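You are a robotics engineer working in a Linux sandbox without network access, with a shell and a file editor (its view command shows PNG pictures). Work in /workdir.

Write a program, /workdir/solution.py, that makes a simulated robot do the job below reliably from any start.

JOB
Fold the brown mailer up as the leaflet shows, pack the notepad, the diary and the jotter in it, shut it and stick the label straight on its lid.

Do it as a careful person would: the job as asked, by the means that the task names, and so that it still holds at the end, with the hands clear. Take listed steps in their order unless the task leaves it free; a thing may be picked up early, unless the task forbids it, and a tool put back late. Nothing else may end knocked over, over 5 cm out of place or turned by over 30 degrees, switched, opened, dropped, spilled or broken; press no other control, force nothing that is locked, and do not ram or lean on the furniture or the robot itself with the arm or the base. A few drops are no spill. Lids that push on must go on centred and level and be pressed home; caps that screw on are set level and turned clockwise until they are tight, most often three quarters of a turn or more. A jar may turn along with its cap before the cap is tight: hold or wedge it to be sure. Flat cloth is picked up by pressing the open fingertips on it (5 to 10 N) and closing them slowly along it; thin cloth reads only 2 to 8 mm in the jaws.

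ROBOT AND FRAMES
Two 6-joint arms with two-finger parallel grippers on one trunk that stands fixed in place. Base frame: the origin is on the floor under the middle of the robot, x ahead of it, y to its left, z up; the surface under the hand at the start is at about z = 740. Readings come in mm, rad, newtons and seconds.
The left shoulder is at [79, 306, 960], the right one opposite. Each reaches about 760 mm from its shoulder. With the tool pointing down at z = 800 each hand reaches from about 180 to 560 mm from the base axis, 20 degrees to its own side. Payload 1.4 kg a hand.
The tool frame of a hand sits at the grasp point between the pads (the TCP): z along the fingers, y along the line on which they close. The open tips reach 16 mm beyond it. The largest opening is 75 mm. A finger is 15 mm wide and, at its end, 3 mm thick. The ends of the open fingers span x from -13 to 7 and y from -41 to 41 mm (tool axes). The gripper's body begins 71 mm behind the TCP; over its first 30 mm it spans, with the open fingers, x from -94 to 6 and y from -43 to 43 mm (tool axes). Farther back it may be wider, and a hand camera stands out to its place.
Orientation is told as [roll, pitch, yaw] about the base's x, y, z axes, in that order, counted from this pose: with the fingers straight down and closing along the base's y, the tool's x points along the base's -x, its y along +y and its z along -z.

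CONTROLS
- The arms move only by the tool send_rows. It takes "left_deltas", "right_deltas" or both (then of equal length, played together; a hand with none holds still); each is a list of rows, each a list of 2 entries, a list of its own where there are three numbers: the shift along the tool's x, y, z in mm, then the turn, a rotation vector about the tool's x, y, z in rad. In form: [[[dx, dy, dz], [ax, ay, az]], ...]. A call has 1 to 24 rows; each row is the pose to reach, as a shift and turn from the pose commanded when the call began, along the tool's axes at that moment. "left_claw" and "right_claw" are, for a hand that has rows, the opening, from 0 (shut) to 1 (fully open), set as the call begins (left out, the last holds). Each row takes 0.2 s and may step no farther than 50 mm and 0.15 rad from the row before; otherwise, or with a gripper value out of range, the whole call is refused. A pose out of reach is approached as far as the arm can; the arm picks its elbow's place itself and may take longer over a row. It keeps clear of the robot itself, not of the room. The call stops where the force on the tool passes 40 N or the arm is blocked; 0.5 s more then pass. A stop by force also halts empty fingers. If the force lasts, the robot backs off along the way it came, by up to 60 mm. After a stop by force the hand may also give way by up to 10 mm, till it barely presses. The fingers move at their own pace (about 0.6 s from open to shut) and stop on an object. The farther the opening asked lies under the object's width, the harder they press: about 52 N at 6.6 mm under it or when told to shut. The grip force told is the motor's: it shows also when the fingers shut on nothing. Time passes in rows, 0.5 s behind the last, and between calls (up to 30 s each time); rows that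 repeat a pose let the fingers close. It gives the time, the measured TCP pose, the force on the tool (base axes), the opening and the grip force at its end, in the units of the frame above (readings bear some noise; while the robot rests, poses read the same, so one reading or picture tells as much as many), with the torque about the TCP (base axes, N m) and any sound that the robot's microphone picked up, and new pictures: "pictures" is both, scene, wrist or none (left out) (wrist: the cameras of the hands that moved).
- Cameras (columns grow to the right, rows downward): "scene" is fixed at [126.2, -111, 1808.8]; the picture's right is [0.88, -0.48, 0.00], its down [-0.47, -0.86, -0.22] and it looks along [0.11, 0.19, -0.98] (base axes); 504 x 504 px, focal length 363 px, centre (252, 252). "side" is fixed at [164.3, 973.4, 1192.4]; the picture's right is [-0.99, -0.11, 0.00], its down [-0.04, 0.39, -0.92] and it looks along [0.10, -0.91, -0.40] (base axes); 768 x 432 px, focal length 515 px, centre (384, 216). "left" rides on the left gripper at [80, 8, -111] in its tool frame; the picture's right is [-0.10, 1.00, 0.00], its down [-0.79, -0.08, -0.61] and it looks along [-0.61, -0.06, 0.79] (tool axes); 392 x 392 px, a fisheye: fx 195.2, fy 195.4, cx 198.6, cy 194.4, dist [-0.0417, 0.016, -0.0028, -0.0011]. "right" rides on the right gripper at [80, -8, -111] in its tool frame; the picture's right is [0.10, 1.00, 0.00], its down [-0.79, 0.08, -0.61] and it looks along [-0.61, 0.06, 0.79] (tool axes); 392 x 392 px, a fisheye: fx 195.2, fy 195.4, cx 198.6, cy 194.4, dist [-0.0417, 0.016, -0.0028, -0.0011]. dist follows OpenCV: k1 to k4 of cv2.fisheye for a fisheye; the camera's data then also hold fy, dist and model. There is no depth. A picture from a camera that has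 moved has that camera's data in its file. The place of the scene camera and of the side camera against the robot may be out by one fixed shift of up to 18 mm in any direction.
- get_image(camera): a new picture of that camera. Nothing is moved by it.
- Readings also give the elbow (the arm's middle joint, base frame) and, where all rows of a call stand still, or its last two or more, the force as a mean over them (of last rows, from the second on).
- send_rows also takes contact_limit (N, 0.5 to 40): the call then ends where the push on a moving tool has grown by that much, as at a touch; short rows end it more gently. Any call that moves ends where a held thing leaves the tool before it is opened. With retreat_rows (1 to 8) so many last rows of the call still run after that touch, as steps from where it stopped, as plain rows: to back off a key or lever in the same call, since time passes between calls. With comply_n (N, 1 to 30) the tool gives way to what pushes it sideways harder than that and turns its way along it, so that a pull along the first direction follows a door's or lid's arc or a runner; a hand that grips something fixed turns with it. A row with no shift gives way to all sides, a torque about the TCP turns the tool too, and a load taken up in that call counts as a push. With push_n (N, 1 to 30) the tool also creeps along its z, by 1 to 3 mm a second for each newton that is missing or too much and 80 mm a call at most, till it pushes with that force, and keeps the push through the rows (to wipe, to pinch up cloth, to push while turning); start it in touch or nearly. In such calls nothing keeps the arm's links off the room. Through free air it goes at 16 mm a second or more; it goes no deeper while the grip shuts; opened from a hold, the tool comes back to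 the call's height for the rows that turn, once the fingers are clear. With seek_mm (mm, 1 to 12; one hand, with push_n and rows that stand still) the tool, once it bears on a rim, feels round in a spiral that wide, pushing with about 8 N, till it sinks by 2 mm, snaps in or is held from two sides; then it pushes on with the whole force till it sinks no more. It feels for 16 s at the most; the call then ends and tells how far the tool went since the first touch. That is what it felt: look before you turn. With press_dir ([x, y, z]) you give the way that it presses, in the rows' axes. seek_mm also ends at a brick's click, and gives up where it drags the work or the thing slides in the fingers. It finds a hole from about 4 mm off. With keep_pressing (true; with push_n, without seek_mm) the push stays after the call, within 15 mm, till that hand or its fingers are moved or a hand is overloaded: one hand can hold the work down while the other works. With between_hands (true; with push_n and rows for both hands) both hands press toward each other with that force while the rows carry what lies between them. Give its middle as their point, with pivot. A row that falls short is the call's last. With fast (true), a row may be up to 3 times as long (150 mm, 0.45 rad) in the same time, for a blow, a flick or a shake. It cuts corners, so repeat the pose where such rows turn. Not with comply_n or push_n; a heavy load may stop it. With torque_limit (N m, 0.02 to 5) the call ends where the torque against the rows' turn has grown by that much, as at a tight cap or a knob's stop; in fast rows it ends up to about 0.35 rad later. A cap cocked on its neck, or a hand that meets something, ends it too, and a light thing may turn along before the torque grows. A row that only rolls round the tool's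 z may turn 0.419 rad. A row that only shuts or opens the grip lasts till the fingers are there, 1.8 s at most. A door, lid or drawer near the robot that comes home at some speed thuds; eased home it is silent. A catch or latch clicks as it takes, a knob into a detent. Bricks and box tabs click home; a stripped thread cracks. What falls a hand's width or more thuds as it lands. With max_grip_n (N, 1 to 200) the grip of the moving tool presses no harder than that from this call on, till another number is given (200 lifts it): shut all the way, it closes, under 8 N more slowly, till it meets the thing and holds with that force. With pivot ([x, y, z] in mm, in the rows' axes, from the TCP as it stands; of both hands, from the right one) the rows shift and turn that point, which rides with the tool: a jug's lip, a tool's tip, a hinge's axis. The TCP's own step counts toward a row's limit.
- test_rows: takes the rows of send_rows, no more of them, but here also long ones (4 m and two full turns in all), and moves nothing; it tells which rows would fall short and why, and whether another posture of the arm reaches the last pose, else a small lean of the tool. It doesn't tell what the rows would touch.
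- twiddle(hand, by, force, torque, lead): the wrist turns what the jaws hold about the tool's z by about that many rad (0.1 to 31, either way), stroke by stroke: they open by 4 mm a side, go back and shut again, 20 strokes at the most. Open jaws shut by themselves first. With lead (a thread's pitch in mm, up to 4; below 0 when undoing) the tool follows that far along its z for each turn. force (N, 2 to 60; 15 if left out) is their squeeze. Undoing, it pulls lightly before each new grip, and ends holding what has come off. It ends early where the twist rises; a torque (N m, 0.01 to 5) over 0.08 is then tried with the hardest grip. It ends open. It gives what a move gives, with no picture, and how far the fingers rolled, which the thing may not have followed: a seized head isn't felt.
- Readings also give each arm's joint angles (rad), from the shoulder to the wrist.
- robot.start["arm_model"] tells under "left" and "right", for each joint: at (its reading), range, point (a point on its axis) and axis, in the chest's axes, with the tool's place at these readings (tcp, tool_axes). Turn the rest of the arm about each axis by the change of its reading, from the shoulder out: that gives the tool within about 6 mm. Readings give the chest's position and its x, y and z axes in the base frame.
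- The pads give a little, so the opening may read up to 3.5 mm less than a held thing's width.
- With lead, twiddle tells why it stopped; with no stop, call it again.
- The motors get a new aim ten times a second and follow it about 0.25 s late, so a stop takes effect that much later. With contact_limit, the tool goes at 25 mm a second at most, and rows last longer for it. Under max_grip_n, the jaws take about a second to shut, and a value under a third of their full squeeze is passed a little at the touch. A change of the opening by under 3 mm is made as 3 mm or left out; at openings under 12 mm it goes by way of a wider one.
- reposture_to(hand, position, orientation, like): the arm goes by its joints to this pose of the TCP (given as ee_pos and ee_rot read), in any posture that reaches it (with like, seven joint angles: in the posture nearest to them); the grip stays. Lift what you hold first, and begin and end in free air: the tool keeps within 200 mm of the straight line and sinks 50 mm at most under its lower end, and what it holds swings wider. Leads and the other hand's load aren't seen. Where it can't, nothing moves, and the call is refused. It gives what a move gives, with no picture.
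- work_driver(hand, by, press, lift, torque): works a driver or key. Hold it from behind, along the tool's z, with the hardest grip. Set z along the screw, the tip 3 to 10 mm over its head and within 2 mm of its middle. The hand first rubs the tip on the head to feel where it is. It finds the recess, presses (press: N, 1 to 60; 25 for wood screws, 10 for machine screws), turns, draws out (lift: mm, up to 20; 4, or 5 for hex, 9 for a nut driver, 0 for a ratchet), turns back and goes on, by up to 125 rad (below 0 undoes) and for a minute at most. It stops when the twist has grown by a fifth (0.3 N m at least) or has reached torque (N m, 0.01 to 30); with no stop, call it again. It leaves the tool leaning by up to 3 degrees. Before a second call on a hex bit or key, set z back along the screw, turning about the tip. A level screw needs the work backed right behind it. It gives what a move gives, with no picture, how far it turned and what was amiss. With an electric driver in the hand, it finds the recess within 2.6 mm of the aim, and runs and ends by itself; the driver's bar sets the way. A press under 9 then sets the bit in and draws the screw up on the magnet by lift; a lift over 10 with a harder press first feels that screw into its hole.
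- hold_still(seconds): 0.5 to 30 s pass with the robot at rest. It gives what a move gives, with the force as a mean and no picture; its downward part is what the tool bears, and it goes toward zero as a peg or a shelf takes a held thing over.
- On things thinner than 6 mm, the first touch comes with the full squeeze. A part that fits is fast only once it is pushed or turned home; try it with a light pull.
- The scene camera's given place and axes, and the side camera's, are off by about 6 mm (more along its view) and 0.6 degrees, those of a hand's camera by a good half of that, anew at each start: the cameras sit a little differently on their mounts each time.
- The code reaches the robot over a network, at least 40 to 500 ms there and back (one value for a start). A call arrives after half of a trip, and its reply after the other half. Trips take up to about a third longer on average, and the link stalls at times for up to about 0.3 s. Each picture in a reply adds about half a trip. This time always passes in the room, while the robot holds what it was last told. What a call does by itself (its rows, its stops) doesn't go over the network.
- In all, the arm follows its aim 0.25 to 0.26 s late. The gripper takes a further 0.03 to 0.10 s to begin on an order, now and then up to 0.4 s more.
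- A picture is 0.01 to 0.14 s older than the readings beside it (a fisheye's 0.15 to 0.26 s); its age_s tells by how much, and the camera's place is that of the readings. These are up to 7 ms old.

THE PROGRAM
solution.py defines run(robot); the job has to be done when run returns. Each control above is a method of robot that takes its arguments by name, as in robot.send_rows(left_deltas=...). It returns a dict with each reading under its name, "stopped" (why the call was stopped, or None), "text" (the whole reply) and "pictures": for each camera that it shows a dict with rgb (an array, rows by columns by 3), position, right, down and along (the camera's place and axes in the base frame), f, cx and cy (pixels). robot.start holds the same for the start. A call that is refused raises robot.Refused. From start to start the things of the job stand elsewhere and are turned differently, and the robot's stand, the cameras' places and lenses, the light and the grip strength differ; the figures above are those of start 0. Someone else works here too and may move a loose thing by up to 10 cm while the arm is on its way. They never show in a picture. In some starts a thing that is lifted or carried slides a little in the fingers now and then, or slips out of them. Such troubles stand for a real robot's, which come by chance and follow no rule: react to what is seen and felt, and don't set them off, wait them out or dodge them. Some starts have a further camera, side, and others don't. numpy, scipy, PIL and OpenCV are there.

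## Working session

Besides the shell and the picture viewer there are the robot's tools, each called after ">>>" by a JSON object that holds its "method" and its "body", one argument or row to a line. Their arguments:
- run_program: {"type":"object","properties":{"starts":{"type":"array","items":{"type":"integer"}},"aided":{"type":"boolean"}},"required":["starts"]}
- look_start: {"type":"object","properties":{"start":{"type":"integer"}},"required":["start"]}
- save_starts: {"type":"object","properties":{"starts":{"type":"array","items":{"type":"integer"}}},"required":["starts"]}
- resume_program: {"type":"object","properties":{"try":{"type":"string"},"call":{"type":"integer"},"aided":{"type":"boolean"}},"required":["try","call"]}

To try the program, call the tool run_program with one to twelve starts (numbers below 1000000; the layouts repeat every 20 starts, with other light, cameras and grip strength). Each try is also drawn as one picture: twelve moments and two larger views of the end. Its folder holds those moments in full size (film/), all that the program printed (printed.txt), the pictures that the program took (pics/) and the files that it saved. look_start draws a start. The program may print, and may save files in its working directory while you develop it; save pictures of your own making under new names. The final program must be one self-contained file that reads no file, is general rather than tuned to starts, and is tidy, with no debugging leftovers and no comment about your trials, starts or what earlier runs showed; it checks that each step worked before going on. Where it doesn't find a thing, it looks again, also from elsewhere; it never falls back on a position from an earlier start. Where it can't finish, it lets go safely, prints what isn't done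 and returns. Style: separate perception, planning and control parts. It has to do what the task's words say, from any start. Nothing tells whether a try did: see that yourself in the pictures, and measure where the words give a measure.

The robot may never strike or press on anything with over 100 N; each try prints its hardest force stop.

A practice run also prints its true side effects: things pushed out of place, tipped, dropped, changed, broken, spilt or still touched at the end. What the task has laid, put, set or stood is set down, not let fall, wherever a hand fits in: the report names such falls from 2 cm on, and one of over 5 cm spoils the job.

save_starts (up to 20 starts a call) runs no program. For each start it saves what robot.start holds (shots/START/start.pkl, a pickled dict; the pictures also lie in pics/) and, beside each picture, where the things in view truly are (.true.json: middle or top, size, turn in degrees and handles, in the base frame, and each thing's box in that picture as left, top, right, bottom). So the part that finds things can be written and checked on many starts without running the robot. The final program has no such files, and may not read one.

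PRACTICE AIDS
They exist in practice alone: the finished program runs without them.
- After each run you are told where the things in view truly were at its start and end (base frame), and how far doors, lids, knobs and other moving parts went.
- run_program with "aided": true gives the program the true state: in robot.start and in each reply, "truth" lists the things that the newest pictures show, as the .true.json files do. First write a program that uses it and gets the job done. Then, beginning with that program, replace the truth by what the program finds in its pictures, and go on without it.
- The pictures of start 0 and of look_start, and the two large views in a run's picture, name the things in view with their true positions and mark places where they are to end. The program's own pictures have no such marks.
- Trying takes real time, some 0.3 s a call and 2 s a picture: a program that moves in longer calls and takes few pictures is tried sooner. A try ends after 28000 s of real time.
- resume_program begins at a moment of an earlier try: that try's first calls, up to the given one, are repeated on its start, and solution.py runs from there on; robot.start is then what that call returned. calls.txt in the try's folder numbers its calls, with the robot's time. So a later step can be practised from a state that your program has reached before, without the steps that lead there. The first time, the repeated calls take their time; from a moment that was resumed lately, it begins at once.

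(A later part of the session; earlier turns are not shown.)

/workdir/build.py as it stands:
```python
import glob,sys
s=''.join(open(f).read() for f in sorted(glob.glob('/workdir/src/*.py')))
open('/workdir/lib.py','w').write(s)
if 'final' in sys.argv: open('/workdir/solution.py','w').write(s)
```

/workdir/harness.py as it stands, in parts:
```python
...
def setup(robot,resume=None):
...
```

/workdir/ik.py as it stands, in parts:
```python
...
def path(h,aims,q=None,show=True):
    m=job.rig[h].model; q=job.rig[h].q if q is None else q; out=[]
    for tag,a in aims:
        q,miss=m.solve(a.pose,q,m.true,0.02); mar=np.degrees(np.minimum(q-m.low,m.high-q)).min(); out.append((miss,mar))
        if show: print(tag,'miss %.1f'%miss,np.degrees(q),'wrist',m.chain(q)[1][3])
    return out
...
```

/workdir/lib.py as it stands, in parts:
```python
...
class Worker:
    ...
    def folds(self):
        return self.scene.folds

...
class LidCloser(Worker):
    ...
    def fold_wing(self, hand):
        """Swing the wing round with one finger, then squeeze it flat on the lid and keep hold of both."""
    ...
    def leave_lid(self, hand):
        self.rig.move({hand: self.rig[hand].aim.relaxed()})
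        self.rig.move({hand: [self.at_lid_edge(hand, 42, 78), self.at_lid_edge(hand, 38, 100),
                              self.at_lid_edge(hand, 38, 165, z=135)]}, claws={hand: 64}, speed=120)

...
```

```bash
cd /workdir && cat src/d_scene.py
```

```text
def table_grid(step, x_range=(100, 860), y_range=(-660, 700), z=TABLE_Z):
    xs, ys = np.arange(*x_range, step), np.arange(*y_range, step)
    X, Y = np.meshgrid(xs, ys, indexing="ij")
    return np.stack([X, Y, np.full(X.shape, z)], -1).astype(float)


def find_blank(pictures):
    """The flat blank's rough pose: where its outline best covers card and is ringed by table."""
    step, half = 4.0, 80
    grid = table_grid(step, (-150, 900), (-700, 700))
    evidence = sum(p.at(p.card.astype(np.float32) - p.table, grid) for p in pictures).astype(np.float32)
    best = (-np.inf, None)
    for yaw in np.arange(-60, 60.1, 2.0):
        stencil = np.zeros((2 * half + 1,) * 2, np.uint8)
        for _, _, _, outline in PANELS.values():
            cells = np.array(outline) @ rz(yaw)[:2, :2].T / step + half
            cv2.fillPoly(stencil, [np.round(cells[:, ::-1] * 8).astype(np.int32)], 1, shift=3)
        ringed = 2.0 * stencil - cv2.dilate(stencil, np.ones((13, 13), np.uint8))
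        score = cv2.matchTemplate(evidence, ringed.astype(np.float32), cv2.TM_CCORR) / stencil.sum()
        i, j = np.unravel_index(score.argmax(), score.shape)
        if score[i, j] > best[0]:
            best = (score[i, j], on_table(*grid[i + half, j + half, :2], yaw))
    return best[1] if best[0] > 0.4 else None


def locate_camera(picture, camera, mailer):
    """A camera's pose in the flat blank's frame, with its covariance; None if too little is seen."""
    def state(x):
        return [Pose(camera.p + x[:3], rot(np.radians(x[3:])) @ camera.R)], mailer, {}

    x, covariance, matched, drawn = fit_edges([picture], state, [15] * 3 + [4] * 3, [24, 16, 10, 6, 3, 2, 2])
    if matched < max(90, 0.4 * drawn):
        return None
    return mailer.inv() @ state(x)[0][0], covariance + np.diag([0.15] * 3 + [0.004] * 3)


class Calibration:
    """Finds the arms' errors, the fixed cameras' poses and the blank's pose from views of the flat blank."""

    FIXED_SIGMA = vec(11, 11, 12, 0.6, 0.6, 0.6)

    def __init__(self, models, mailer):
        self.models, self.mailer = models, mailer
        self.views, self.fixed = [], {}

    def joints(self, picture):
        """The joint readings at which a hand camera's picture was taken."""
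        model = self.models[picture.name]
        return model.solve(picture.given @ model.mount.inv(), model.at)

    def camera(self, picture):
        if picture.name in self.models:
            return self.models[picture.name].camera(self.joints(picture))
        return self.fixed.get(picture.name, picture.given)

    def add(self, pictures):
        for picture in pictures:
            found = locate_camera(picture, self.camera(picture), self.mailer)
            if found:
                q = self.joints(picture) if picture.name in self.models else None
                torque = None if q is None else self.models[picture.name].gravity_torque(q)
                self.views.append((picture.name, picture.given, q, torque, found[0], np.linalg.cholesky(found[1])))
        if self.views:
            self._solve()

    def _solve(self):
        count = len(ArmModel.ERROR_MEAN)

        def errors(x, hand):
            first = 3 + count * HANDS.index(hand)
            return ArmModel.ERROR_MEAN + ArmModel.ERROR_SIGMA * x[first:first + count]

        def residuals(x):
            mailer, out = on_table(*x[:3]), [x[3:]]
            for name, given, q, torque, local, root in self.views:
                seen = mailer @ local
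                expected = given if q is None else self.models[name].camera(q, errors(x, name), torque)
                miss = np.r_[expected.p - seen.p, np.degrees(rotvec(expected.R @ seen.R.T))]
                miss = miss / self.FIXED_SIGMA if q is None else np.linalg.solve(root, miss)
                out.append(miss / (1 + miss @ miss / 25) ** 0.25)
            return np.concatenate(out)

        x = np.r_[self.mailer.p[:2], self.mailer.yaw, np.concatenate(
            [(self.models[h].errors - ArmModel.ERROR_MEAN) / ArmModel.ERROR_SIGMA for h in HANDS])]
        x = least_squares(residuals, x, method="lm", xtol=1e-4, ftol=1e-4).x
        self.mailer = on_table(*x[:3])
        for hand in HANDS:
            self.models[hand].errors = errors(x, hand)
        self.fixed = {name: self.mailer @ local for name, _, q, _, local, _ in self.views if q is None}


ANGLE_RANGES = {"tilt": (0, 70), "front": (0, 125), "back": (0, 105), "ear": (-64, 115), "outer": (0, 97), "top": (0, 100),
                "inner": (0, 110), "lid": (-8, 100), "wing": (-24, 125), "tuck": (0, 125)}


def track(pictures, play, box, angles, changed, travel, locked=()):
    """The mailer's pose and angles (its creases and its "tilt"), starting from what they are thought to be.

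    play: how far each camera may be from its pose (mm); changed: the angles that may be far from what is
    thought; travel: how far the mailer may have slid (mm); locked: the angles that cannot change.  Also gives
    the share of the outline in view that was matched.
    """
    def overlap(place, values):
        return SHAPE.overlap(pictures, tipped(place, values["tilt"]), values)

    def best(options, costs):
        return options[int(np.argmax([overlap(*option) - cost for option, cost in zip(options, costs)]))]

    expected = dict(angles)
    for step in (8.0, 4.0):
        for name in changed:
            coarse = np.arange(*ANGLE_RANGES[name.split()[-1]], step)
            values = np.r_[angles[name], coarse if step > 4 else angles[name] + vec(-8, -4, 4, 8)]
            box, angles = best([(box, {**angles, name: v}) for v in values], np.abs(values - expected[name]))
        for axis in np.diag([1, 1, 0.3]):
            shifts = np.linspace(-1, 1, 9) * travel * step / 8
            box, angles = best([(box @ Pose(d * axis * (1, 1, 0), rz(d * axis[2])), angles) for d in shifts],
                               4 * np.abs(shifts))

    names = [name for name, angle in angles.items() if name in changed or angle and name not in locked]
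    sigmas = np.r_[6, 6, 2, [6 if name in changed else 3 for name in names], np.outer(play, [1] * 3 + [0.2] * 3).ravel()]

    def fitted(x):
        return box @ Pose((x[0], x[1], 0), rz(x[2])), {**angles, **{n: angles[n] + a for n, a in zip(names, x[3:])}}

    def state(x):
        place, values = fitted(x)
        moved = [p.pose @ nudge(d) for p, d in zip(pictures, x[3 + len(names):].reshape(-1, 6))]
        return moved, tipped(place, values["tilt"]), values

    x, _, matched, drawn = fit_edges(pictures, state, sigmas, [8, 5, 3, 2])
    return *fitted(x), matched / max(drawn, 1)


# ---- Books, label and free table ---------------------------------------------

BOOKS = ("notepad", "diary", "jotter")
BOOK = vec(90, 56, 16)
LABEL = vec(90, 62)
FEEDER = vec(118, 120, 75)
FEEDER_OFFSET = 39.0                # from the label's middle to the feeder's, along the label


def cover(picture, book):
    """Where a picture has the colour of this book's cover."""
    warm, yellow = picture.warm, picture.yellow
    return (picture.light > 20) & {"notepad": (warm < -0.25) & (yellow < -0.22) & (warm + 2 * yellow < -1.0),
                                   "diary": (warm > 0.1) & (yellow < -0.25),
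                                   "jotter": (warm < -0.15) & (yellow > 0.16)}[book]


def find_book(pictures, book):
    """The pose of the top face of a book lying on the table, x along it; None unless enough of it is seen."""
    step, lettering, votes = 2.0, np.ones((9, 9), np.uint8), []
    grid = table_grid(step, (120, 780), (-250, 720), TABLE_Z + BOOK[2])
    for p in pictures:
        own = cover(p, book)
        clear = [p.at((p.table | p.card) & ~own, grid - (0, 0, depth)) for depth in (0, BOOK[2] - 3)]
        clear = np.maximum(*(cv2.morphologyEx(layer, cv2.MORPH_OPEN, lettering) for layer in clear))
        votes.append((p.at(own, grid) - 2 * clear).clip(-1, 1) * steepness(p, grid) ** 6)
    evidence = sum(votes) / (sum(map(np.abs, votes)) + 0.03)
    seed = grid[np.unravel_index(cv2.blur(evidence.clip(0), (25, 25)).argmax(), evidence.shape)]
    points, normals = outline_samples(rectangle(BOOK), step)

    def placed(x):
        return Pose(seed + (x[0], x[1], 0), rz(x[2]))

    def ring(x, gaps):
        cells = (laid(placed(x), points + np.reshape(gaps, (-1, 1, 1)) * normals) - grid[0, 0]) / step
        return Picture.sample(evidence, cells[..., 1::-1]).mean(0)

    def blur(x):
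        return (ring(x, (2, 4, 7)) - ring(x, (-2, -4, -7, -12))).mean()

    shifts = range(-24, 25, 8)
    x = np.array(min(((a, b, yaw) for a in shifts for b in shifts for yaw in range(0, 180, 15)), key=blur), float)
    x = minimize(blur, x, method="Nelder-Mead", options={"initial_simplex": x + 4 * np.eye(4, 3), "xatol": 0.1}).x
    sides = np.array([[ring(x, (5, 9))[normals[:, axis] * sign > 0.9].mean() for sign in (1, -1)] for axis in (0, 1)])
    bounded = sides.min(1).max() < -0.4 and sides.max() < 0.2
    return placed(x) if bounded and ring(x, (-5, -12, -20)).mean() > 0.3 else None


def steepness(picture, grid):
    """1 where a camera looks straight down on a point, 0 where it sees it from the side."""
    ray = picture.pose.p - grid
    return ray[..., 2].clip(0) / np.linalg.norm(ray, axis=-1)


def paleness(picture):
    """From -1 for black to 1 for white paper, and 0 for coloured things."""
    usual = np.median(picture.light[picture.table]) if picture.table.any() else 100.0
    grey = np.hypot(picture.warm, picture.yellow) < np.where(picture.light > usual, 0.17, 0.45)
    return np.clip((picture.light / usual - 1.1) * 2.2, -1, 1) * (grey & ~picture.table)


def find_label(pictures):
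    """The label's pose on its black feeder, x pointing away from the overhanging end; None if not seen."""
    step, half = 3.0, 40
    grid = table_grid(step, (60, 820), (-720, 20), TABLE_Z + FEEDER[2])
    weights = [steepness(p, grid) ** 4 * p.inside(p.project(grid)) for p in pictures]
    evidence = sum(w * p.at(paleness(p), grid) for p, w in zip(pictures, weights)) / (sum(weights) + 0.02)
    cells = np.stack(np.meshgrid(*[np.arange(-half, half + 1) * step] * 2, indexing="ij"), -1)
    best = (0.0, None)
    for yaw in np.arange(-60, 60.1, 3.0):
        local = cells @ rz(yaw)[:2, :2]
        paper = (np.abs(local) < LABEL / 2).all(-1)
        black = (np.abs(local - (FEEDER_OFFSET, 0)) < FEEDER[:2] / 2).all(-1) & ~paper
        light, dark = (cv2.matchTemplate(evidence.astype(np.float32), (m / m.sum()).astype(np.float32), cv2.TM_CCORR)
                       for m in (paper, black))
        score = np.sqrt(light.clip(0) * (-dark).clip(0))
        i, j = np.unravel_index(score.argmax(), score.shape)
        if score[i, j] > best[0]:
            best = (score[i, j], Pose(grid[i + half, j + half], rz(yaw)))
    return best[1] if best[0] > 0.2 else None


def fit_rectangle(pictures, pose, size):
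    """Move a rectangle in its plane until the paleness drops most sharply at its rim; also gives that drop."""
    points, normals = outline_samples(rectangle(size), 2.0)
    layers = [paleness(picture) for picture in pictures]

    def placed(x):
        return pose @ Pose((x[0], x[1], 0), rz(x[2]))

    def drop(x, band):
        rings = laid(placed(x), points + band * vec(-1, -0.5, 0.5, 1)[:, None, None] * normals)
        return np.mean([vec(0.5, 0.5, -0.5, -0.5) @ p.at(layer, rings).mean(1) for p, layer in zip(pictures, layers)])

    x = np.zeros(3)
    for band in (8.0, 4.0, 2.0):
        simplex = x + np.vstack([np.zeros(3), np.eye(3) * band / 2])
        x = minimize(lambda y: -drop(y, band), x, method="Nelder-Mead",
                     options={"initial_simplex": simplex, "xatol": 0.05, "fatol": 1e-4}).x
    return placed(x), drop(x, 4.0)


class FreeTable:
    """How far each place is from the table's edge and from anything but the blank and the books."""

    STEP = 4.0

    def __init__(self, pictures, outlines):
        grid = table_grid(self.STEP)
        self.origin = grid[0, 0, :2]
        free = (sum(p.at(p.table, grid) * (steepness(p, grid) > 0.3) for p in pictures) > 0.9).astype(np.uint8)
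        for outline in outlines:
            cv2.fillPoly(free, [self._cells(outline)[:, ::-1].astype(np.int32)], 1)
        free = cv2.morphologyEx(np.pad(free, 4), cv2.MORPH_CLOSE, np.ones((7, 7), np.uint8))
        self.distance = self.STEP * (ndimage.distance_transform_edt(free) - ndimage.distance_transform_edt(1 - free))[4:-4, 4:-4]

    def _cells(self, points):
        return np.round((points[..., :2] - self.origin) / self.STEP).astype(int)

    def room(self, points):
        cells = np.clip(self._cells(points), 0, np.array(self.distance.shape) - 1)
        return self.distance[cells[..., 0], cells[..., 1]]

    def backdrop(self, picture):
        """Where a picture has the free table behind it; elsewhere, brown need not be card."""
        ground = picture.ground()
        return (self.room(ground) > -8) & (np.abs(ground[..., :2]).max(-1) < 900)


class Scene:
    """What is known of the things on the table, kept up to date from the cameras."""

    def __init__(self, rig):
        self.rig = rig
        self.calibration = self.box = self.label = self.table = None
        self.folds = dict.fromkeys([*CREASES, "tilt"], 0.0)
        self.books, self.locked = {}, set()

    @property
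    def feeder(self):
        """The pose of the feeder's middle."""
        return self.label @ Pose((FEEDER_OFFSET, 0, -FEEDER[2] / 2))

    def lock(self, angles):
        self.folds.update(angles)
        self.locked.update(angles)

    def look(self, *cameras):
        pictures = [self.rig.picture(camera) for camera in cameras]
        for picture in pictures:
            if self.calibration:
                picture.pose = self.calibration.camera(picture)
            if self.table:
                picture.evidence[~self.table.backdrop(picture)] *= 0.1
        return pictures

    def locate(self, expected=None):
        """Find the mailer again; expected holds the likely values of the angles that have just been changed."""
        expected = expected or {}
        pictures = self.look("scene", *HANDS)
        play = [0.5] + [1.5 + 0.1 * np.linalg.norm(self.rig[hand].aim.force) for hand in HANDS]
        folds = {**self.folds, **expected}
        found = track(pictures, play, self.box, folds, expected, 24, self.locked)
        if found[2] < 0.3:
            far = track(pictures, play, self.box, folds, (), 110, self.locked)[0]
            found = max(found, track(pictures, play, far, folds, expected, 24, self.locked), key=lambda fit: fit[2])
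        self.box, self.folds, self.match = found
        if self.folds["tilt"] < 4:
            self.folds["tilt"] = 0.0
```

```bash
cd /workdir && cat src/c_vision.py; cat dry.py dryall
```

```text
# =============================================================================
# Perception
# =============================================================================

TABLE_TINT = vec(-0.41, 0.04)       # log(red / green) and log(green / blue) of the teal table top


def tints(rgb):
    red, green, blue = np.moveaxis(rgb, -1, 0)
    return np.log(red / green), np.log(green / blue)


def white_balance(rgb):
    """The gains that take a camera's colour cast out, found from the table top."""
    warm, yellow = tints(np.asarray(rgb, np.float32)[::2, ::2] + 2.0)
    table = (np.abs(warm - TABLE_TINT[0]) < 0.2) & (np.abs(yellow - TABLE_TINT[1]) < 0.15)
    if table.sum() < 500:
        return np.ones(3, np.float32)
    return np.exp(vec(TABLE_TINT[0] - np.median(warm[table]), 0, np.median(yellow[table]) - TABLE_TINT[1]), dtype=np.float32)


class Picture:
    """A camera's picture with its lens, its pose (as given, and as calibrated) and its colour classes."""

    def __init__(self, name, data, gains):
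        self.name = name
        self.rgb = np.asarray(data["rgb"])
        axes = np.column_stack([data["right"], data["down"], data["along"]])
        self.given = self.pose = Pose(data["position"], Rotation.from_matrix(axes).as_matrix())
        self.focal = vec(data["f"], data.get("fy", data["f"]))
        self.centre = vec(data["cx"], data["cy"]) - 0.5
        self.dist = np.array(data["dist"], float) if data.get("model") == "fisheye" else None
        self.smooth = (cv2.GaussianBlur(self.rgb.astype(np.float32), (0, 0), 0.6) + 2.0) * gains
        self.light = self.smooth.mean(2)
        self.warm, self.yellow = warm, yellow = tints(self.smooth)
        teal = warm < np.interp(self.light, (50, 100), (-0.17, -0.07))
        self.table = teal & (warm > -0.8) & (yellow > -0.2) & (yellow < 0.2) & (self.light > 22)
        self.card = (warm > 0.11) & (warm + yellow > 0.33) & (yellow > 0.15) & (self.light > 25)
        self.evidence = cv2.resize(self.card.astype(np.float32) - self.table, None, fx=0.5, fy=0.5,
                                   interpolation=cv2.INTER_AREA)

    def project(self, points, pose=None):
        """The pixels of base-frame points."""
        pose = pose or self.pose
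        local = (np.asarray(points, float) - pose.p) @ pose.R
        if self.dist is None:
            return self.centre + self.focal * local[..., :2] / np.maximum(local[..., 2:], 1.0)
        radius = np.hypot(local[..., 0], local[..., 1]) + 1e-9
        angle = np.arctan2(radius, local[..., 2])
        return self.centre + self.focal * local[..., :2] * (self._bent(np.minimum(angle, 1.7)) / radius)[..., None]

    def _bent(self, angle):
        k, t = self.dist, angle * angle
        return angle * (1 + t * (k[0] + t * (k[1] + t * (k[2] + t * k[3]))))

    def ground(self):
        """Where the rays of every other pixel meet the table's plane; far off for those that do not."""
        rows, columns = np.indices(self.evidence.shape)
        flat = (np.stack([columns, rows], -1) * 2 + 0.5 - self.centre) / self.focal
        radius = np.linalg.norm(flat, axis=-1, keepdims=True) + 1e-9
        angles = np.linspace(0, 1.7, 60)
        angle = np.arctan(radius) if self.dist is None else np.interp(radius, self._bent(angles), angles)
        rays = np.concatenate([flat / radius * np.sin(angle), np.cos(angle)], -1) @ self.pose.R.T
        return self.pose.p + rays * (self.pose.p[2] - TABLE_Z) / np.maximum(-rays[..., 2:], 1e-3)

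    def inside(self, pixels):
        height, width = self.light.shape
        ok = ((pixels >= 2) & (pixels <= (width - 3, height - 3))).all(-1)
        if self.dist is not None:
            ok &= np.linalg.norm(pixels - self.centre, axis=-1) < 192
        return ok

    @staticmethod
    def sample(layer, pixels):
        """A layer's values at a two-dimensional array of pixels."""
        return cv2.remap(layer.astype(np.float32, copy=False), np.asarray(pixels, np.float32), None, cv2.INTER_LINEAR)

    def at(self, layer, points):
        """A layer's values at a two-dimensional array of base-frame points; zero outside the picture."""
        pixels = self.project(points)
        return self.sample(layer, pixels) * self.inside(pixels)


class Shape:
    """The mailer's panels and edge samples, placed by a pose and crease angles."""

    def __init__(self, spacing=5.0):
        self.samples = {name: outline_samples(panel[3], spacing) for name, panel in PANELS.items()}
        self.rims = {}
        for name, panel in PANELS.items():
            corners = np.array(panel[3], float)
            sides = zip(corners, np.roll(corners, -1, 0))
            self.rims[name] = np.vstack([np.linspace(a, b, 1 + int(np.linalg.norm(b - a) / 20), endpoint=False)
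                                         for a, b in sides])
        self.cuts = np.cumsum([len(rim) for rim in self.rims.values()])[:-1]

    def edges(self, pose, folds):
        """Edge points on both faces, and the edge's direction there."""
        faces, along = [], []
        for name, place in panel_poses(folds, pose).items():
            points, normals = self.samples[name]
            under = points @ place.R[:, :2].T + place.p
            faces.append(np.stack([under, under + CARD * place.R[:, 2]], 1))
            along.append(normals[:, ::-1] * (-1, 1) @ place.R[:, :2].T)
        return np.concatenate(faces), np.concatenate(along)

    def outlines(self, pose, folds, depth=CARD / 2):
        return np.vstack([self.rims[name] @ place.R[:, :2].T + place((0, 0, depth))
                          for name, place in panel_poses(folds, pose).items()])

    def mask(self, picture, camera, outlines, scale):
        """The silhouette of outlines, drawn `scale` times finer than the picture."""
        mask = np.zeros((np.array(picture.light.shape) * scale).astype(int), np.uint8)
        for outline in outlines:
            pixels = np.clip((picture.project(outline, camera) + 0.5) * scale - 0.5, -4000, 4000)
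            for rim in np.split(np.round(pixels * 8).astype(np.int32), self.cuts):
                cv2.fillPoly(mask, [rim], 1, shift=3)
        return mask

    def overlap(self, pictures, pose, folds):
        """How many more card pixels than table pixels the mailer would cover."""
        outlines = [self.outlines(pose, folds)]
        return 4 * sum(p.evidence[self.mask(p, p.pose, outlines, 0.5) > 0].sum() for p in pictures)


SHAPE = Shape()


def silhouette(picture, camera, pose, folds):
    """Edge samples on the mailer's outline: (index, face), pixel, outward normal in the picture."""
    faces, along = SHAPE.edges(pose, folds)
    pixels = picture.project(faces, camera)
    tangent = picture.project(faces[:, 0] + along, camera) - pixels[:, 0]
    tangent /= np.linalg.norm(tangent, axis=1, keepdims=True) + 1e-9
    normal = tangent[:, ::-1] * (1, -1)
    mask = SHAPE.mask(picture, camera, [SHAPE.outlines(pose, folds, z) for z in (0, CARD / 2, CARD)], 2)
    found = []
    for sign in (1, -1):
        face = (sign * np.einsum("nfk,nk->nf", pixels, normal)).argmax(1)
        pixel = pixels[np.arange(len(face)), face]
        ok = picture.inside(pixel)
        for reach in (1.5, 3.0):
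            probe = np.round((pixel + sign * reach * normal + 0.5) * 2 - 0.5).astype(int)
            probe = np.clip(probe, 0, np.array(mask.shape[::-1]) - 1)
            ok &= mask[probe[:, 1], probe[:, 0]] == 0
        found.append((np.flatnonzero(ok), face[ok], pixel[ok], sign * normal[ok]))
    return [np.concatenate(part) for part in zip(*found)]


def card_edges(picture, pixels, normals, reach):
    """How far along each normal the nearest step from card to table lies (nan: none)."""
    steps = np.arange(-reach - 3, reach + 3.01, 0.5)
    line = pixels[:, None] + steps[:, None] * normals[:, None]
    seen = picture.inside(line)
    card = (picture.sample(picture.card, line) > 0.5) & seen
    table = (picture.sample(picture.table, line) > 0.5) & seen
    colour = picture.sample(picture.smooth, line)
    level = colour[..., 0] - colour[..., 1] - 0.04 * colour[..., 1]
    k = np.arange(6, len(steps) - 6)
    middle = (level[:, k - 4] + level[:, k + 5]) / 2
    crossing = (level[:, k] >= middle) & (level[:, k + 1] < middle) & card[:, k - 5] & table[:, k + 6]
    offset = steps[k] + 0.5 * (level[:, k] - middle) / np.maximum(level[:, k] - level[:, k + 1], 1e-6)
    offset = np.where(crossing, offset, np.inf)
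    best = offset[np.arange(len(offset)), np.abs(offset).argmin(1)]
    return np.where(np.isfinite(best), best, np.nan)


def fit_edges(pictures, state, sigmas, reaches, start=None):
    """Fit parameters so that the mailer's drawn outline lies on its edges in the pictures.

    state(x) gives (camera poses, the mailer's pose, crease angles); the prior on x is zero
    with these sigmas.  Returns x, its covariance and the share of the outline that was matched.
    """
    sigmas = np.asarray(sigmas, float)
    x = np.zeros(len(sigmas)) if start is None else np.array(start, float)
    for reach in reaches:
        cameras, pose, folds = state(x)
        matches, drawn = [], 0
        for picture, camera in zip(pictures, cameras):
            index, face, pixel, normal = silhouette(picture, camera, pose, folds)
            offset = card_edges(picture, pixel, normal, reach) if len(index) else np.zeros(0)
            ok = np.isfinite(offset)
            matches.append((index[ok], face[ok], pixel[ok] + offset[ok, None] * normal[ok], normal[ok]))
            drawn += len(index)

        def residuals(y):
            cams, place, angles = state(y)
            faces = SHAPE.edges(place, angles)[0]
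            return np.concatenate([np.einsum("nk,nk->n", p.project(faces[i, f], c) - target, n)
                                   for p, c, (i, f, target, n) in zip(pictures, cams, matches)])

        r = residuals(x)
        nudges = np.diag(sigmas * 1e-3)
        J = np.column_stack([(residuals(x + d) - r) * 1e3 for d in nudges])
        step, scale = np.zeros(len(x)), max(0.6, reach / 4)
        for _ in range(8):
            weight = 0.5 / scale ** 2 / (1 + ((r + J @ step) / scale) ** 2) ** 2
            H = J.T @ (J * weight[:, None]) + np.eye(len(x))
            step = -np.linalg.solve(H, J.T @ (weight * r) + x / sigmas)
        x = x + step * sigmas
    matched = np.sum(np.abs(r + J @ step) < 1.2)
    return x, np.linalg.inv(H) * np.outer(sigmas, sigmas), matched, drawn
"""offline dry run: ideal world, real planning + kinematics"""
import sys,pickle,inspect,time,tl,lib
from lib import *
np.set_printoptions(precision=0,suppress=True,linewidth=200)
SURV=pickle.load(open('surveys.pkl','rb'))
class Flat:
    def __init__(s,y0): s.y0=y0
    def room(s,p): return np.minimum(np.minimum(660-p[...,0],s.y0+540-p[...,1]),p[...,0]-200)
class FRobot:
    def __init__(s,st): s.start=st
LOG=[]
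def names(): return [f.function for f in inspect.stack(0)[2:] if f.function not in('move','grip','<lambda>','repeat','fold','attempt','travel','touch','hold','press','lift_off','one','<module>','<genexpr>','<listcomp>')]
def send(rig,plan,claws,options,*a):
    plan=rig._split_long_rows(plan); nm=names(); rig.calls=getattr(rig,'calls',0)+1+len(next(iter(plan.values())))//25
    for h,rows in plan.items():
        a=rig[h]
        if h in claws: a.width=56 if claws[h]==0 and nm[0]=='fetch' else claws[h]
        for r in rows: LOG.append((nm,h,r,a.width,dict(rig.scene.books),rig.scene.box))
        a.aim,a.aim_q,a.slack,a.command=rows[-1]; a.q=a.aim_q
    if nm[0]=='lock_side': rig.clicks+=1
Rig._send=send
def locate(s,expected=None): s.folds={**s.folds,**(expected or {})}; s.rig.looks+=1
Scene.locate=locate; Scene.look=lambda s,*c:[None]
Worker.pinches=lambda s,h,n=1:True
def psight(s,b,p=None):
    if not p: s.look_at(LEFT,s.scene.books[b].p)
    return True
Packer.sight=psight
def packed(s,b,l):
    s.rig.move({LEFT: s.in_box(0, -25, 215, 130)}); s.scene.books[b]=Pose((9999,0,0)); return True
Packer.lies_packed=packed
Labeller.sight=lambda s:s.look_at(RIGHT,s.scene.label.p)
lib.fit_rectangle=lambda P,pose,size:(pose,1)
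Rig.can_follow=lambda *a:True
_rep=Worker.repeat
def rep(s,what,hand,act,done,expected=None,tries=3): act(); s.scene.locate(expected)
Worker.repeat=rep
def world(k,jit=None):
    T=tl.truth(k); st=tl.start(k); rig=Rig(FRobot(st)); sc=Scene(rig); rig.scene=sc; rig.looks=0
    sc.box=tl.mpose(T); sc.label=Pose(T['label']['centre'],rz(T['label']['yaw']+90)); sc.label.p[2]=815
    sc.books={b:Pose((*T[b]['centre'][:2],756),rz(T[b]['yaw'])) for b in BOOKS}
    sc.table=SURV[k][3] if k in SURV else Flat(sc.box.p[1])
    w=Worker(rig,sc)
    for h in HANDS: w.step_aside(h)
    return rig,sc
def one(k,verbose=False,only=None):
    LOG.clear(); rig,sc=world(k); S=Stations(sc); f=lambda P:f'({P.p[0]:.0f},{P.p[1]:.0f})'; b0=dict(sc.books); t0=time.time()
    out=[f'{k}: A{f(S.raising)} B{f(S.folding)} R{f(S.rolling)} P{f(S.packing)}']
    for name,W,step in STEPS[1:]:
        if only and step.__name__ not in only: continue
        try: step(W(rig,sc))
        except Failed as e:
            import traceback; out.append(f'FAIL {[t.name for t in traceback.extract_tb(e.__traceback__)][1:4]} {e}')
            for h in HANDS: rig[h].q=rig[h].model.at.copy(); rig[h].aim_q=rig[h].q.copy(); rig[h].aim=Aim(rig[h].tip(),rig[h].pose.R); rig[h].command=rig[h].model.told(rig[h].q)
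        if step.__name__=='make_room': out.append('slid '+' '.join(f'{b[0]}{f(b0[b])}>{f(sc.books[b])}' for b in BOOKS if sc.books[b] is not b0[b]))
    out.append(f'end{f(sc.box)}/{sc.box.yaw:.0f}')
    F=Block(sc.feeder,FEEDER); bad={}
    def note(k,v): bad[k]=min(bad.get(k,99),v)
    for nm,h,(aim,q,sl,cmd),w,books,box in LOG:
        m=rig[h].model; TP=m.true(q); P=TP(DENSE(w)); n=nm[0]+h[0].upper()
        if (d:=np.degrees(TP.gap(aim.pose)[1]))>3: note(n+':dev',-d)
        if h==RIGHT and nm[0]!='take' and (d:=F.distance(P).min())<8: note(n+':feeder',d)
        if h==LEFT and nm[0] not in('fetch','stow','slide','slide_one') and (d:=min(book_block(b).distance(P).min() for b in books.values()))<5: note(n+':book',d)
        c=cmd((85,8*SIDE[h],-118))
        if 778<c[2]<866 and c[0]<186 and abs(c[1])<470: note(n+':camx',c[0]-181)
        if (d:=ROBOT_PLATE.distance(P).min())<4: note(n+':plate',d)
        j=q+m.give(q,aim); mar=np.degrees(np.minimum(j-m.low,m.high-j))
        if mar.min()<0: note(n+f':J{mar.argmin()+1}',mar.min())
        low=P[P[:,2]<860]
        if len(low) and (d:=sc.table.room(low[low[:,0]>560]-np.outer(low[low[:,0]>560,2]-740,(0.25,0,0))).min(initial=99))<0 and h==RIGHT and nm[0] in('fold_ear','raise_side','lock_side') and k in SURV: note(n+':leaf',d)
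    print(' '.join(out),'|',' '.join(f'{k}={v:.0f}' for k,v in bad.items()),f'[{rig.calls} calls {rig.looks} looks {time.time()-t0:.0f}s]',flush=True)
    return rig,sc
_D={}
def DENSE(w):
    w=round(w)
    if w not in _D:
        P=hand_points(w); F=P[:32].reshape(8,4,3); o=[0,1,3,4,5,6,7,2,0]
        _D[w]=np.vstack([P]+[F[a]+(F[b]-F[a])*s for a,b in zip(o,o[1:]) for s in (.25,.5,.75)])
    return _D[w]
if __name__=='__main__':
    for k in map(int,sys.argv[1:]): one(k)
#!/bin/bash
cd /workdir; python3 dry.py 0 1 2 3 4 5 6 7 8 9 > o1 2>&1 &
python3 dry.py 10 11 12 13 14 15 16 17 18 19 > o2 2>&1; wait; cat o1 o2 | sed -E 's/\[[0-9]+ calls.*//'
```

```bash
cd /workdir && sed -n '/== 5/,$p' runs/129_start27/log.txt | cut -c1-220; echo; sed -n '/== 8/,$p' runs/129_start28/log.txt | cut -c1-220; nproc; ls runs/129_start27/pics | tail -12; ls runs/129_start28/pics | tail -24
```

```text
== 5 fold_ears @143
  [149] loc fold_ears (392,68,4) front=82 Lfe=86   
  [155] loc fold_ears (392,68,4) back=31 Lbe=89   
  [162] loc fold_ears (392,68,4) front=90   m0.28
  [167] loc fold_ears (392,68,4)    
  [173] loc fold_ears (392,68,4) Rfe=89   
  [179] loc fold_ears (391,68,3) Rbe=90   
== 6 fold_right_wall @179
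  [189] loc fold_right_wall (390,77,4) back=37   
  [200] loc fold_right_wall (390,77,4) Ro=38  THINKS Rbe=82 
  [208] loc fold_right_wall (386,78,6) back=87 Lw=2  THINKS Lw=15 Rbe=82 
  [213] loc fold_right_wall (383,80,5)   THINKS Lw=14 
EXC Failed the right wall does not click into the floor [('fold_right_wall', 1552), ('lock_side', 1809)]
 [225] at exc l [60 79 101] e[-8 5 -9] F[3 -1 22] w2 | r [-13 -103  3] e[-4 -2 -19] F[2 1 2] w18
  [229] exc (381,80,4) Ri=96 Ro=89 Rt=75   
END

== 8 pack @269
  [272] fetch notepad [331. 315.] 92 moved 1 err -1,-2,1
  [274] fetch notepad [333. 315.] 92 moved 2 err ?
  [282] loc stow (361,-5,-0)    
  [290] packed notepad True (array([-4.,  2., 11.]), -1, 0)
  [293] fetch diary [481. 336.] 99 moved 27 err -2,1,1
  [295] fetch diary [481. 335.] 98 moved 0 err ?
  [303] loc stow (357,-4,-0)    
  [311] packed diary True (array([-6., -1., 27.]), -1, 0)
  [314] fetch jotter [529. 454.] 9 moved 2 err -2,-0,0
  [316] fetch jotter [528. 453.] 8 moved 1 err ?
  [324] loc stow (357,-4,-0)    
  [332] packed jotter True (array([-4., -4., 43.]), 0, 0)
== 9 fold_flaps @332
  [335] loc fold_flaps (357,-4,-0)    
  [343] loc fold_flaps (354,-5,0) Lw=0   
  [356] loc fold_flaps (353,-4,-1) tuck=68   
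  [366] loc fold_flaps (352,-4,-1) Rw=172  THINKS Rw=0 
  [376] loc fold_flaps (352,-4,-2)    
  [384] loc fold_flaps (353,-4,-3)    
  [392] loc fold_flaps (354,-3,-3)    
EXC Failed the left wing does not fold [('fold_flaps', 1974)]
 [392] at exc l [59 73 108] e[4 1 2] F[6 2 7] w2 | r [58 -71 104] e[-2 -2 -2] F[1 -2 7] w5
  [396] exc (353,-3,-3)    
END
2
p212_left.pkl
p212_left.png
p213_right.pkl
p213_right.png
p226_exc_side.png
p226_side.pkl
p227_exc_scene.png
p227_scene.pkl
p228_exc_left.png
p228_left.pkl
p229_exc_right.png
p229_right.pkl
p375_left.pkl
p375_left.png
p376_right.pkl
p376_right.png
p382_scene.pkl
p382_scene.png
p383_left.pkl
p383_left.png
p384_right.pkl
p384_right.png
p390_scene.pkl
p390_scene.png
p391_left.pkl
p391_left.png
p392_right.pkl
p392_right.png
p393_exc_side.png
p393_side.pkl
p394_exc_scene.png
p394_scene.pkl
p395_exc_left.png
p395_left.pkl
p396_exc_right.png
p396_right.pkl
```

```bash
cd /workdir && cat mont.py; python3 mont.py 129_start28 3 400 'p364_scene.png:130,100,380,350' 'p365_left.png' 'p366_right.png' 'p374_scene.png:130,100,380,350' 'p375_left.png' 'p393_exc_side.png:150,60,600,400'; cp v/a.png v/a28.png;  python3 mont.py 129_start27 3 400 'p211_scene.png:130,100,380,350' 'p213_right.png' 'p212_left.png' 'p227_exc_scene.png:130,100,380,350' 'p229_exc_right.png' 'p226_exc_side.png:150,60,600,400'
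```

```text
import sys,cv2,glob,os,numpy as np
# mont.py run cols height item[:x0,y0,x1,y1] ...   item = glob in runs/<run>*/pics (or a path); writes v/a.png
run,cols,H=sys.argv[1],int(sys.argv[2]),int(sys.argv[3]); ims=[]
if os.path.exists('/workdir/v/a.png'): os.remove('/workdir/v/a.png')
for a in sys.argv[4:]:
    f,*c=a.split(':')
    for f in sorted(glob.glob(f) if '/' in f else glob.glob(f'/workdir/runs/{run}*/pics/{f}.png')):
        im=cv2.imread(f)
        if c: x0,y0,x1,y1=map(int,c[0].split(',')); im=im[y0:y1,x0:x1]
        im=(255*(im/255.)**.8).astype(np.uint8)
        im=cv2.resize(im,(int(im.shape[1]*H/im.shape[0]),H),interpolation=cv2.INTER_CUBIC if H>im.shape[0] else cv2.INTER_AREA)
        cv2.putText(im,f.split('/')[-1][:-4],(3,14),0,.5,(0,255,255),1); ims.append(im)
rows=[np.hstack(ims[i:i+cols]) for i in range(0,len(ims),cols)]; W=max(r.shape[1] for r in rows)
cv2.imwrite('/workdir/v/a.png',np.vstack([np.pad(r,((0,0),(0,W-r.shape[1]),(0,0))) for r in rows]))Traceback (most recent call last):
  File "/workdir/mont.py", line 13, in <module>
    rows=[np.hstack(ims[i:i+cols]) for i in range(0,len(ims),cols)]; W=max(r.shape[1] for r in rows)
                                                                       ~~~^^^^^^^^^^^^^^^^^^^^^^^^^^
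ValueError: max() iterable argument is empty
cp: cannot stat 'v/a.png': No such file or directory
Traceback (most recent call last):
  File "/workdir/mont.py", line 13, in <module>
    rows=[np.hstack(ims[i:i+cols]) for i in range(0,len(ims),cols)]; W=max(r.shape[1] for r in rows)
                                                                       ~~~^^^^^^^^^^^^^^^^^^^^^^^^^^
ValueError: max() iterable argument is empty
```

View /workdir/v/a28.png

```text
The path /workdir/v/a28.png does not exist. Please provide a valid path.
```

View /workdir/v/a.png

```text
The path /workdir/v/a.png does not exist. Please provide a valid path.
```

```bash
cd /workdir && python3 mont.py 129_start28 3 400 'p364_scene:130,100,380,350' 'p365_left' 'p366_right' 'p374_scene:130,100,380,350' 'p375_left' 'p393_exc_side:150,60,600,400'; cp v/a.png v/a28.png;  python3 mont.py 129_start27 3 400 'p211_scene:130,100,380,350' 'p213_right' 'p212_left' 'p227_exc_scene:130,100,380,350' 'p229_exc_right' 'p226_exc_side:150,60,600,400'
```

```text
(no output)
```

View /workdir/v/a28.png

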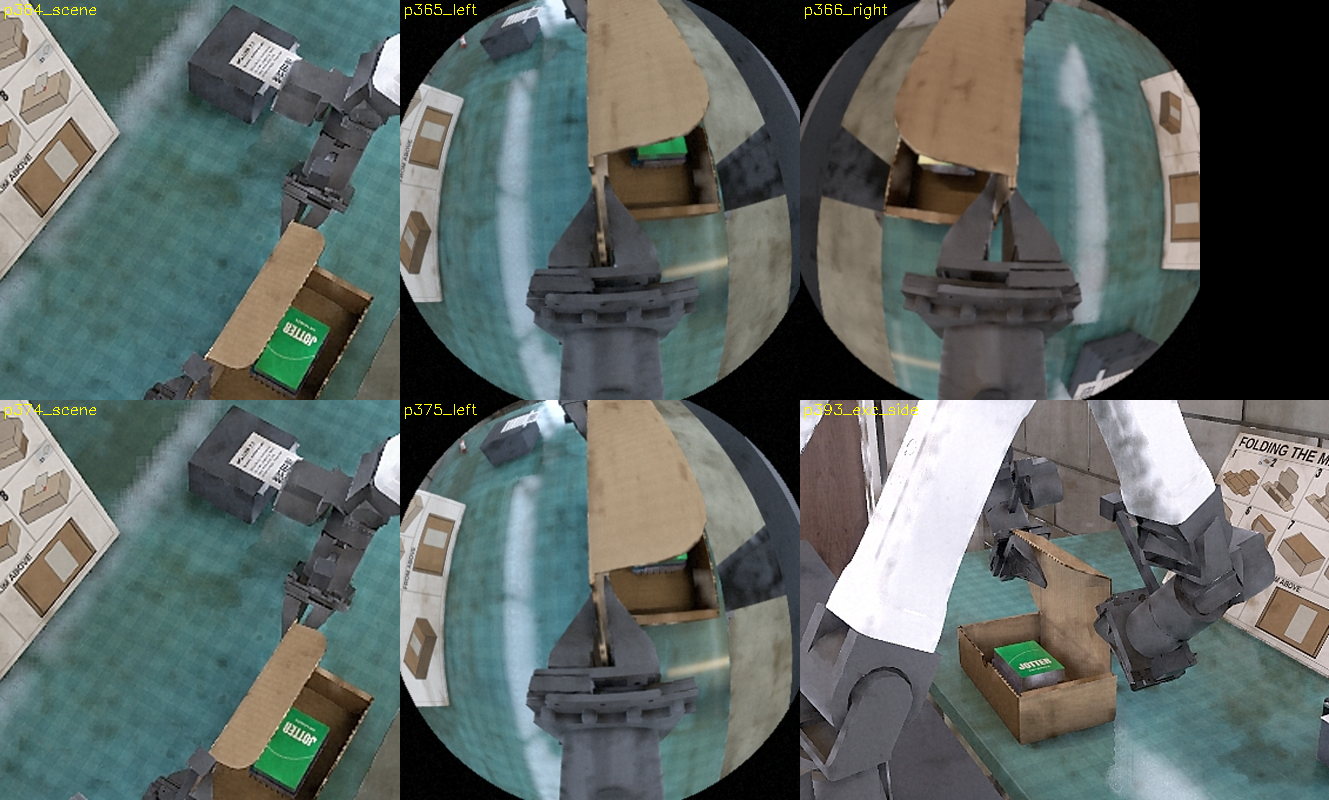

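View /workdir/v/a.png

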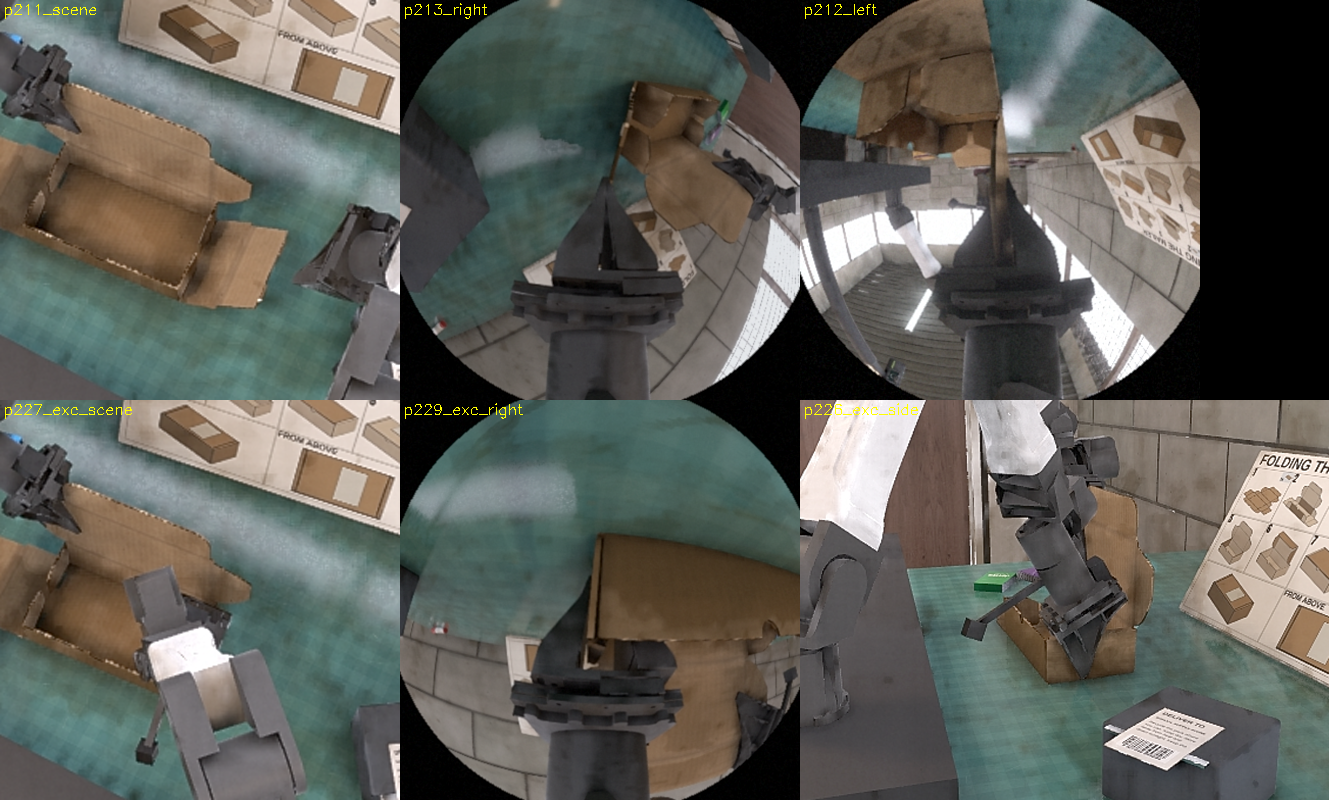

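```bash
cd /workdir && python3 build.py && cat > solution.py <<'E'
import sys; sys.path.insert(0,'/workdir'); from harness import *
@guard
def run(robot):
    job=setup(robot,('129_start28',366))
    w=job(LidCloser); w.folds['right wing']=172.0
    WATCH['fold_wing']=('left','scene'); WATCH['leave_lid']=()
    w.leave_lid(LEFT); w.fold_wing(LEFT)
E
```

```text
(no output)
```

>>> {"method": "resume_program", "body": {
  "try": "129_start28",
  "call": 366,
  "aided": true
}}

```text
start 28: the program ran to its end; ended at 617 s after 17 calls; force stops 0; side effects: order box lid is still touched; order box right dust is still touched; order box left dust is still touched; picture: runs/134_start28/film.png
truly, at the start (base frame, mm): brown mailer middle [422.0, -48.0, 741.0], turned -117.0 degrees; notepad middle [329.0, 241.0, 748.0], turned -89.0 degrees; brown mailer inside top [426.0, -49.0, 743.0], turned -117.0 degrees; diary middle [505.0, 324.0, 748.0], turned 72.0 degrees; jotter middle [629.0, 169.0, 748.0], turned 8.0 degrees; label middle [554.0, -349.0, 815.0], turned -94.0 degrees; brown mailer right front ear middle [286.0, -125.0, 741.0], turned to -0.0 degrees (shut 90.0, open 0.0); brown mailer right outer wall middle [360.0, -170.0, 741.0], turned to -0.0 degrees (shut 90.0, open 0.0); brown mailer right wall top middle [345.0, -199.0, 741.0], turned to 0.0 degrees (shut 90.0, open 0.0); brown mailer right inner wall middle [331.0, -227.0, 741.0], turned to 0.0 degrees (shut 90.0, open 0.0); brown mailer front wall middle [344.0, -8.0, 741.0], turned to 0.0 degrees (shut 90.0, open 0.0); brown mailer right back ear middle [440.0, -204.0, 741.0], turned to 0.0 degrees (shut 90.0, open 0.0); brown mailer back wall middle [501.0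, -87.0, 741.0], turned to -0.0 degrees (shut 90.0, open 0.0); brown mailer right lid wing middle [525.0, -233.0, 741.0], turned to 0.0 degrees (shut 90.0, open 0.0); brown mailer left front ear middle [404.0, 108.0, 741.0], turned to -0.0 degrees (shut 90.0, open 0.0); brown mailer left outer wall middle [484.0, 75.0, 741.0], turned to -0.0 degrees (shut 90.0, open 0.0)
truly, at the end (base frame, mm): brown mailer middle [345.0, -5.0, 741.0], turned -92.0 degrees; notepad middle [344.0, -5.0, 751.0], turned -92.0 degrees; brown mailer inside top [349.0, -5.0, 743.0], turned -92.0 degrees; diary middle [336.0, -6.0, 767.0], turned 89.0 degrees; jotter middle [339.0, -9.0, 783.0], turned -91.0 degrees; label middle [554.0, -349.0, 815.0], turned -94.0 degrees; brown mailer right lid wing middle [396.0, -83.0, 858.0], turned to 172.0 degrees (shut 90.0, open 0.0); brown mailer left lid wing middle [406.0, 110.0, 858.0], turned to 3.2 degrees (shut 90.0, open 0.0); brown mailer right wall top middle [340.0, -110.0, 800.0], turned to 79.3 degrees (shut 90.0, open 0.0); brown mailer left wall top middle [349.0, 100.0, 800.0], turned to 80.5 degrees (shut 90.0, open 0.0); brown mailer lid middle [402.0, -8.0, 857.0], turned to 0.8 degrees (shut 90.0, open 0.0); brown mailer right back ear middle [373.0, -112.0, 769.0], turned to 89.5 degrees (shut 90.0, open 0.0); brown mailer left back ear middle [382.0, 98.0, 769.0], turned to 89.5 degrees (shut 90.0, open 0.0); brown mailer right inner wall middle [340.0, -107.0, 772.0], turned to 99.8 degrees (shut 90.0, open 0.0); brown mailer left inner wall middle [349.0, 96.0, 772.0], turned to 98.7 degrees (shut 90.0, open 0.0); brown mailer right outer wall middle [340.0, -114.0, 771.0], turned to 89.6 degrees (shut 90.0, open 0.0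)
truly, parts that move: brown mailer right front ear turns from 90 (shut) to 0 (open) degrees: -0 at the start, -29.5 to 172 on the way, 89.5 at the end; brown mailer right outer wall turns from 90 (shut) to 0 (open) degrees: -0 at the start, -0 to 90.4 on the way, 89.6 at the end; brown mailer right wall top turns from 90 (shut) to 0 (open) degrees: 0 at the start, 0 to 94.2 on the way, 79.3 at the end; brown mailer right inner wall turns from 90 (shut) to 0 (open) degrees: 0 at the start, 0 to 111.8 on the way, 99.8 at the end; brown mailer front wall turns from 90 (shut) to 0 (open) degrees: 0 at the start, 0 to 147.5 on the way, 89.4 at the end; brown mailer right back ear turns from 90 (shut) to 0 (open) degrees: 0 at the start, 0 to 172 on the way, 89.5 at the end; brown mailer back wall turns from 90 (shut) to 0 (open) degrees: -0 at the start, -0 to 92.2 on the way, 89.8 at the end; brown mailer right lid wing turns from 90 (shut) to 0 (open) degrees: 0 at the start, 0 to 172 on the way, 172 at the end
```

```bash
cd /workdir && ./lg 134; python3 mont.py 134 3 392 'p*_left'
```

```text
#### 134_start28
resumed at 366 off 0.1
 [367] leave_lid l [60 80 103] e[-2 -1 -3] F[-3 1 2] w2 | r [59 -71 104] e[-1 -1 -2] F[2 0 5] w6
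 [368] leave_lid l [37 165 135] e[-1 -0 0] F[-1 -1 -2] w64 | r [59 -71 104] e[-1 -1 -2] F[2 -2 6] w6
 [369] travel l [19 189 149] e[-1 -1 -1] F[-3 -2 -0] w64 | r [59 -71 104] e[-1 -1 -2] F[2 -1 6] w6
 [371] travel (352,-4,-2) Lw=11
 [372] fold_wing l [79 134 105] e[-1 0 -1] F[1 1 1] w64 | r [59 -71 104] e[-1 -1 -2] F[2 -0 4] w6
 [374] fold_wing (352,-4,-2) ERR(-3,-1,0)
 [375] fold_wing l [43 71 110] e[6 -4 4] F[-4 0 2] w64 | r [58 -69 104] e[-2 1 -2] F[3 -1 6] w6
 [377] fold_wing (352,-3,-2) Lw=26 ERR(-3,-2,1)
 [378] fold_wing l [61 74 109] e[5 2 3] F[5 4 0] w2 | r [58 -71 104] e[-3 -1 -2] F[1 -2 6] w5
 [380] fold_wing (352,-4,-2) Lw=3 ERR(-2,-1,1)
 [381] fold_wing l [60 75 107] e[4 3 1] F[3 3 8] w2 | r [58 -71 104] e[-3 -1 -2] F[1 -1 6] w5
 [383] fold_wing (352,-4,-2) ERR(-2,-1,0)
END
```

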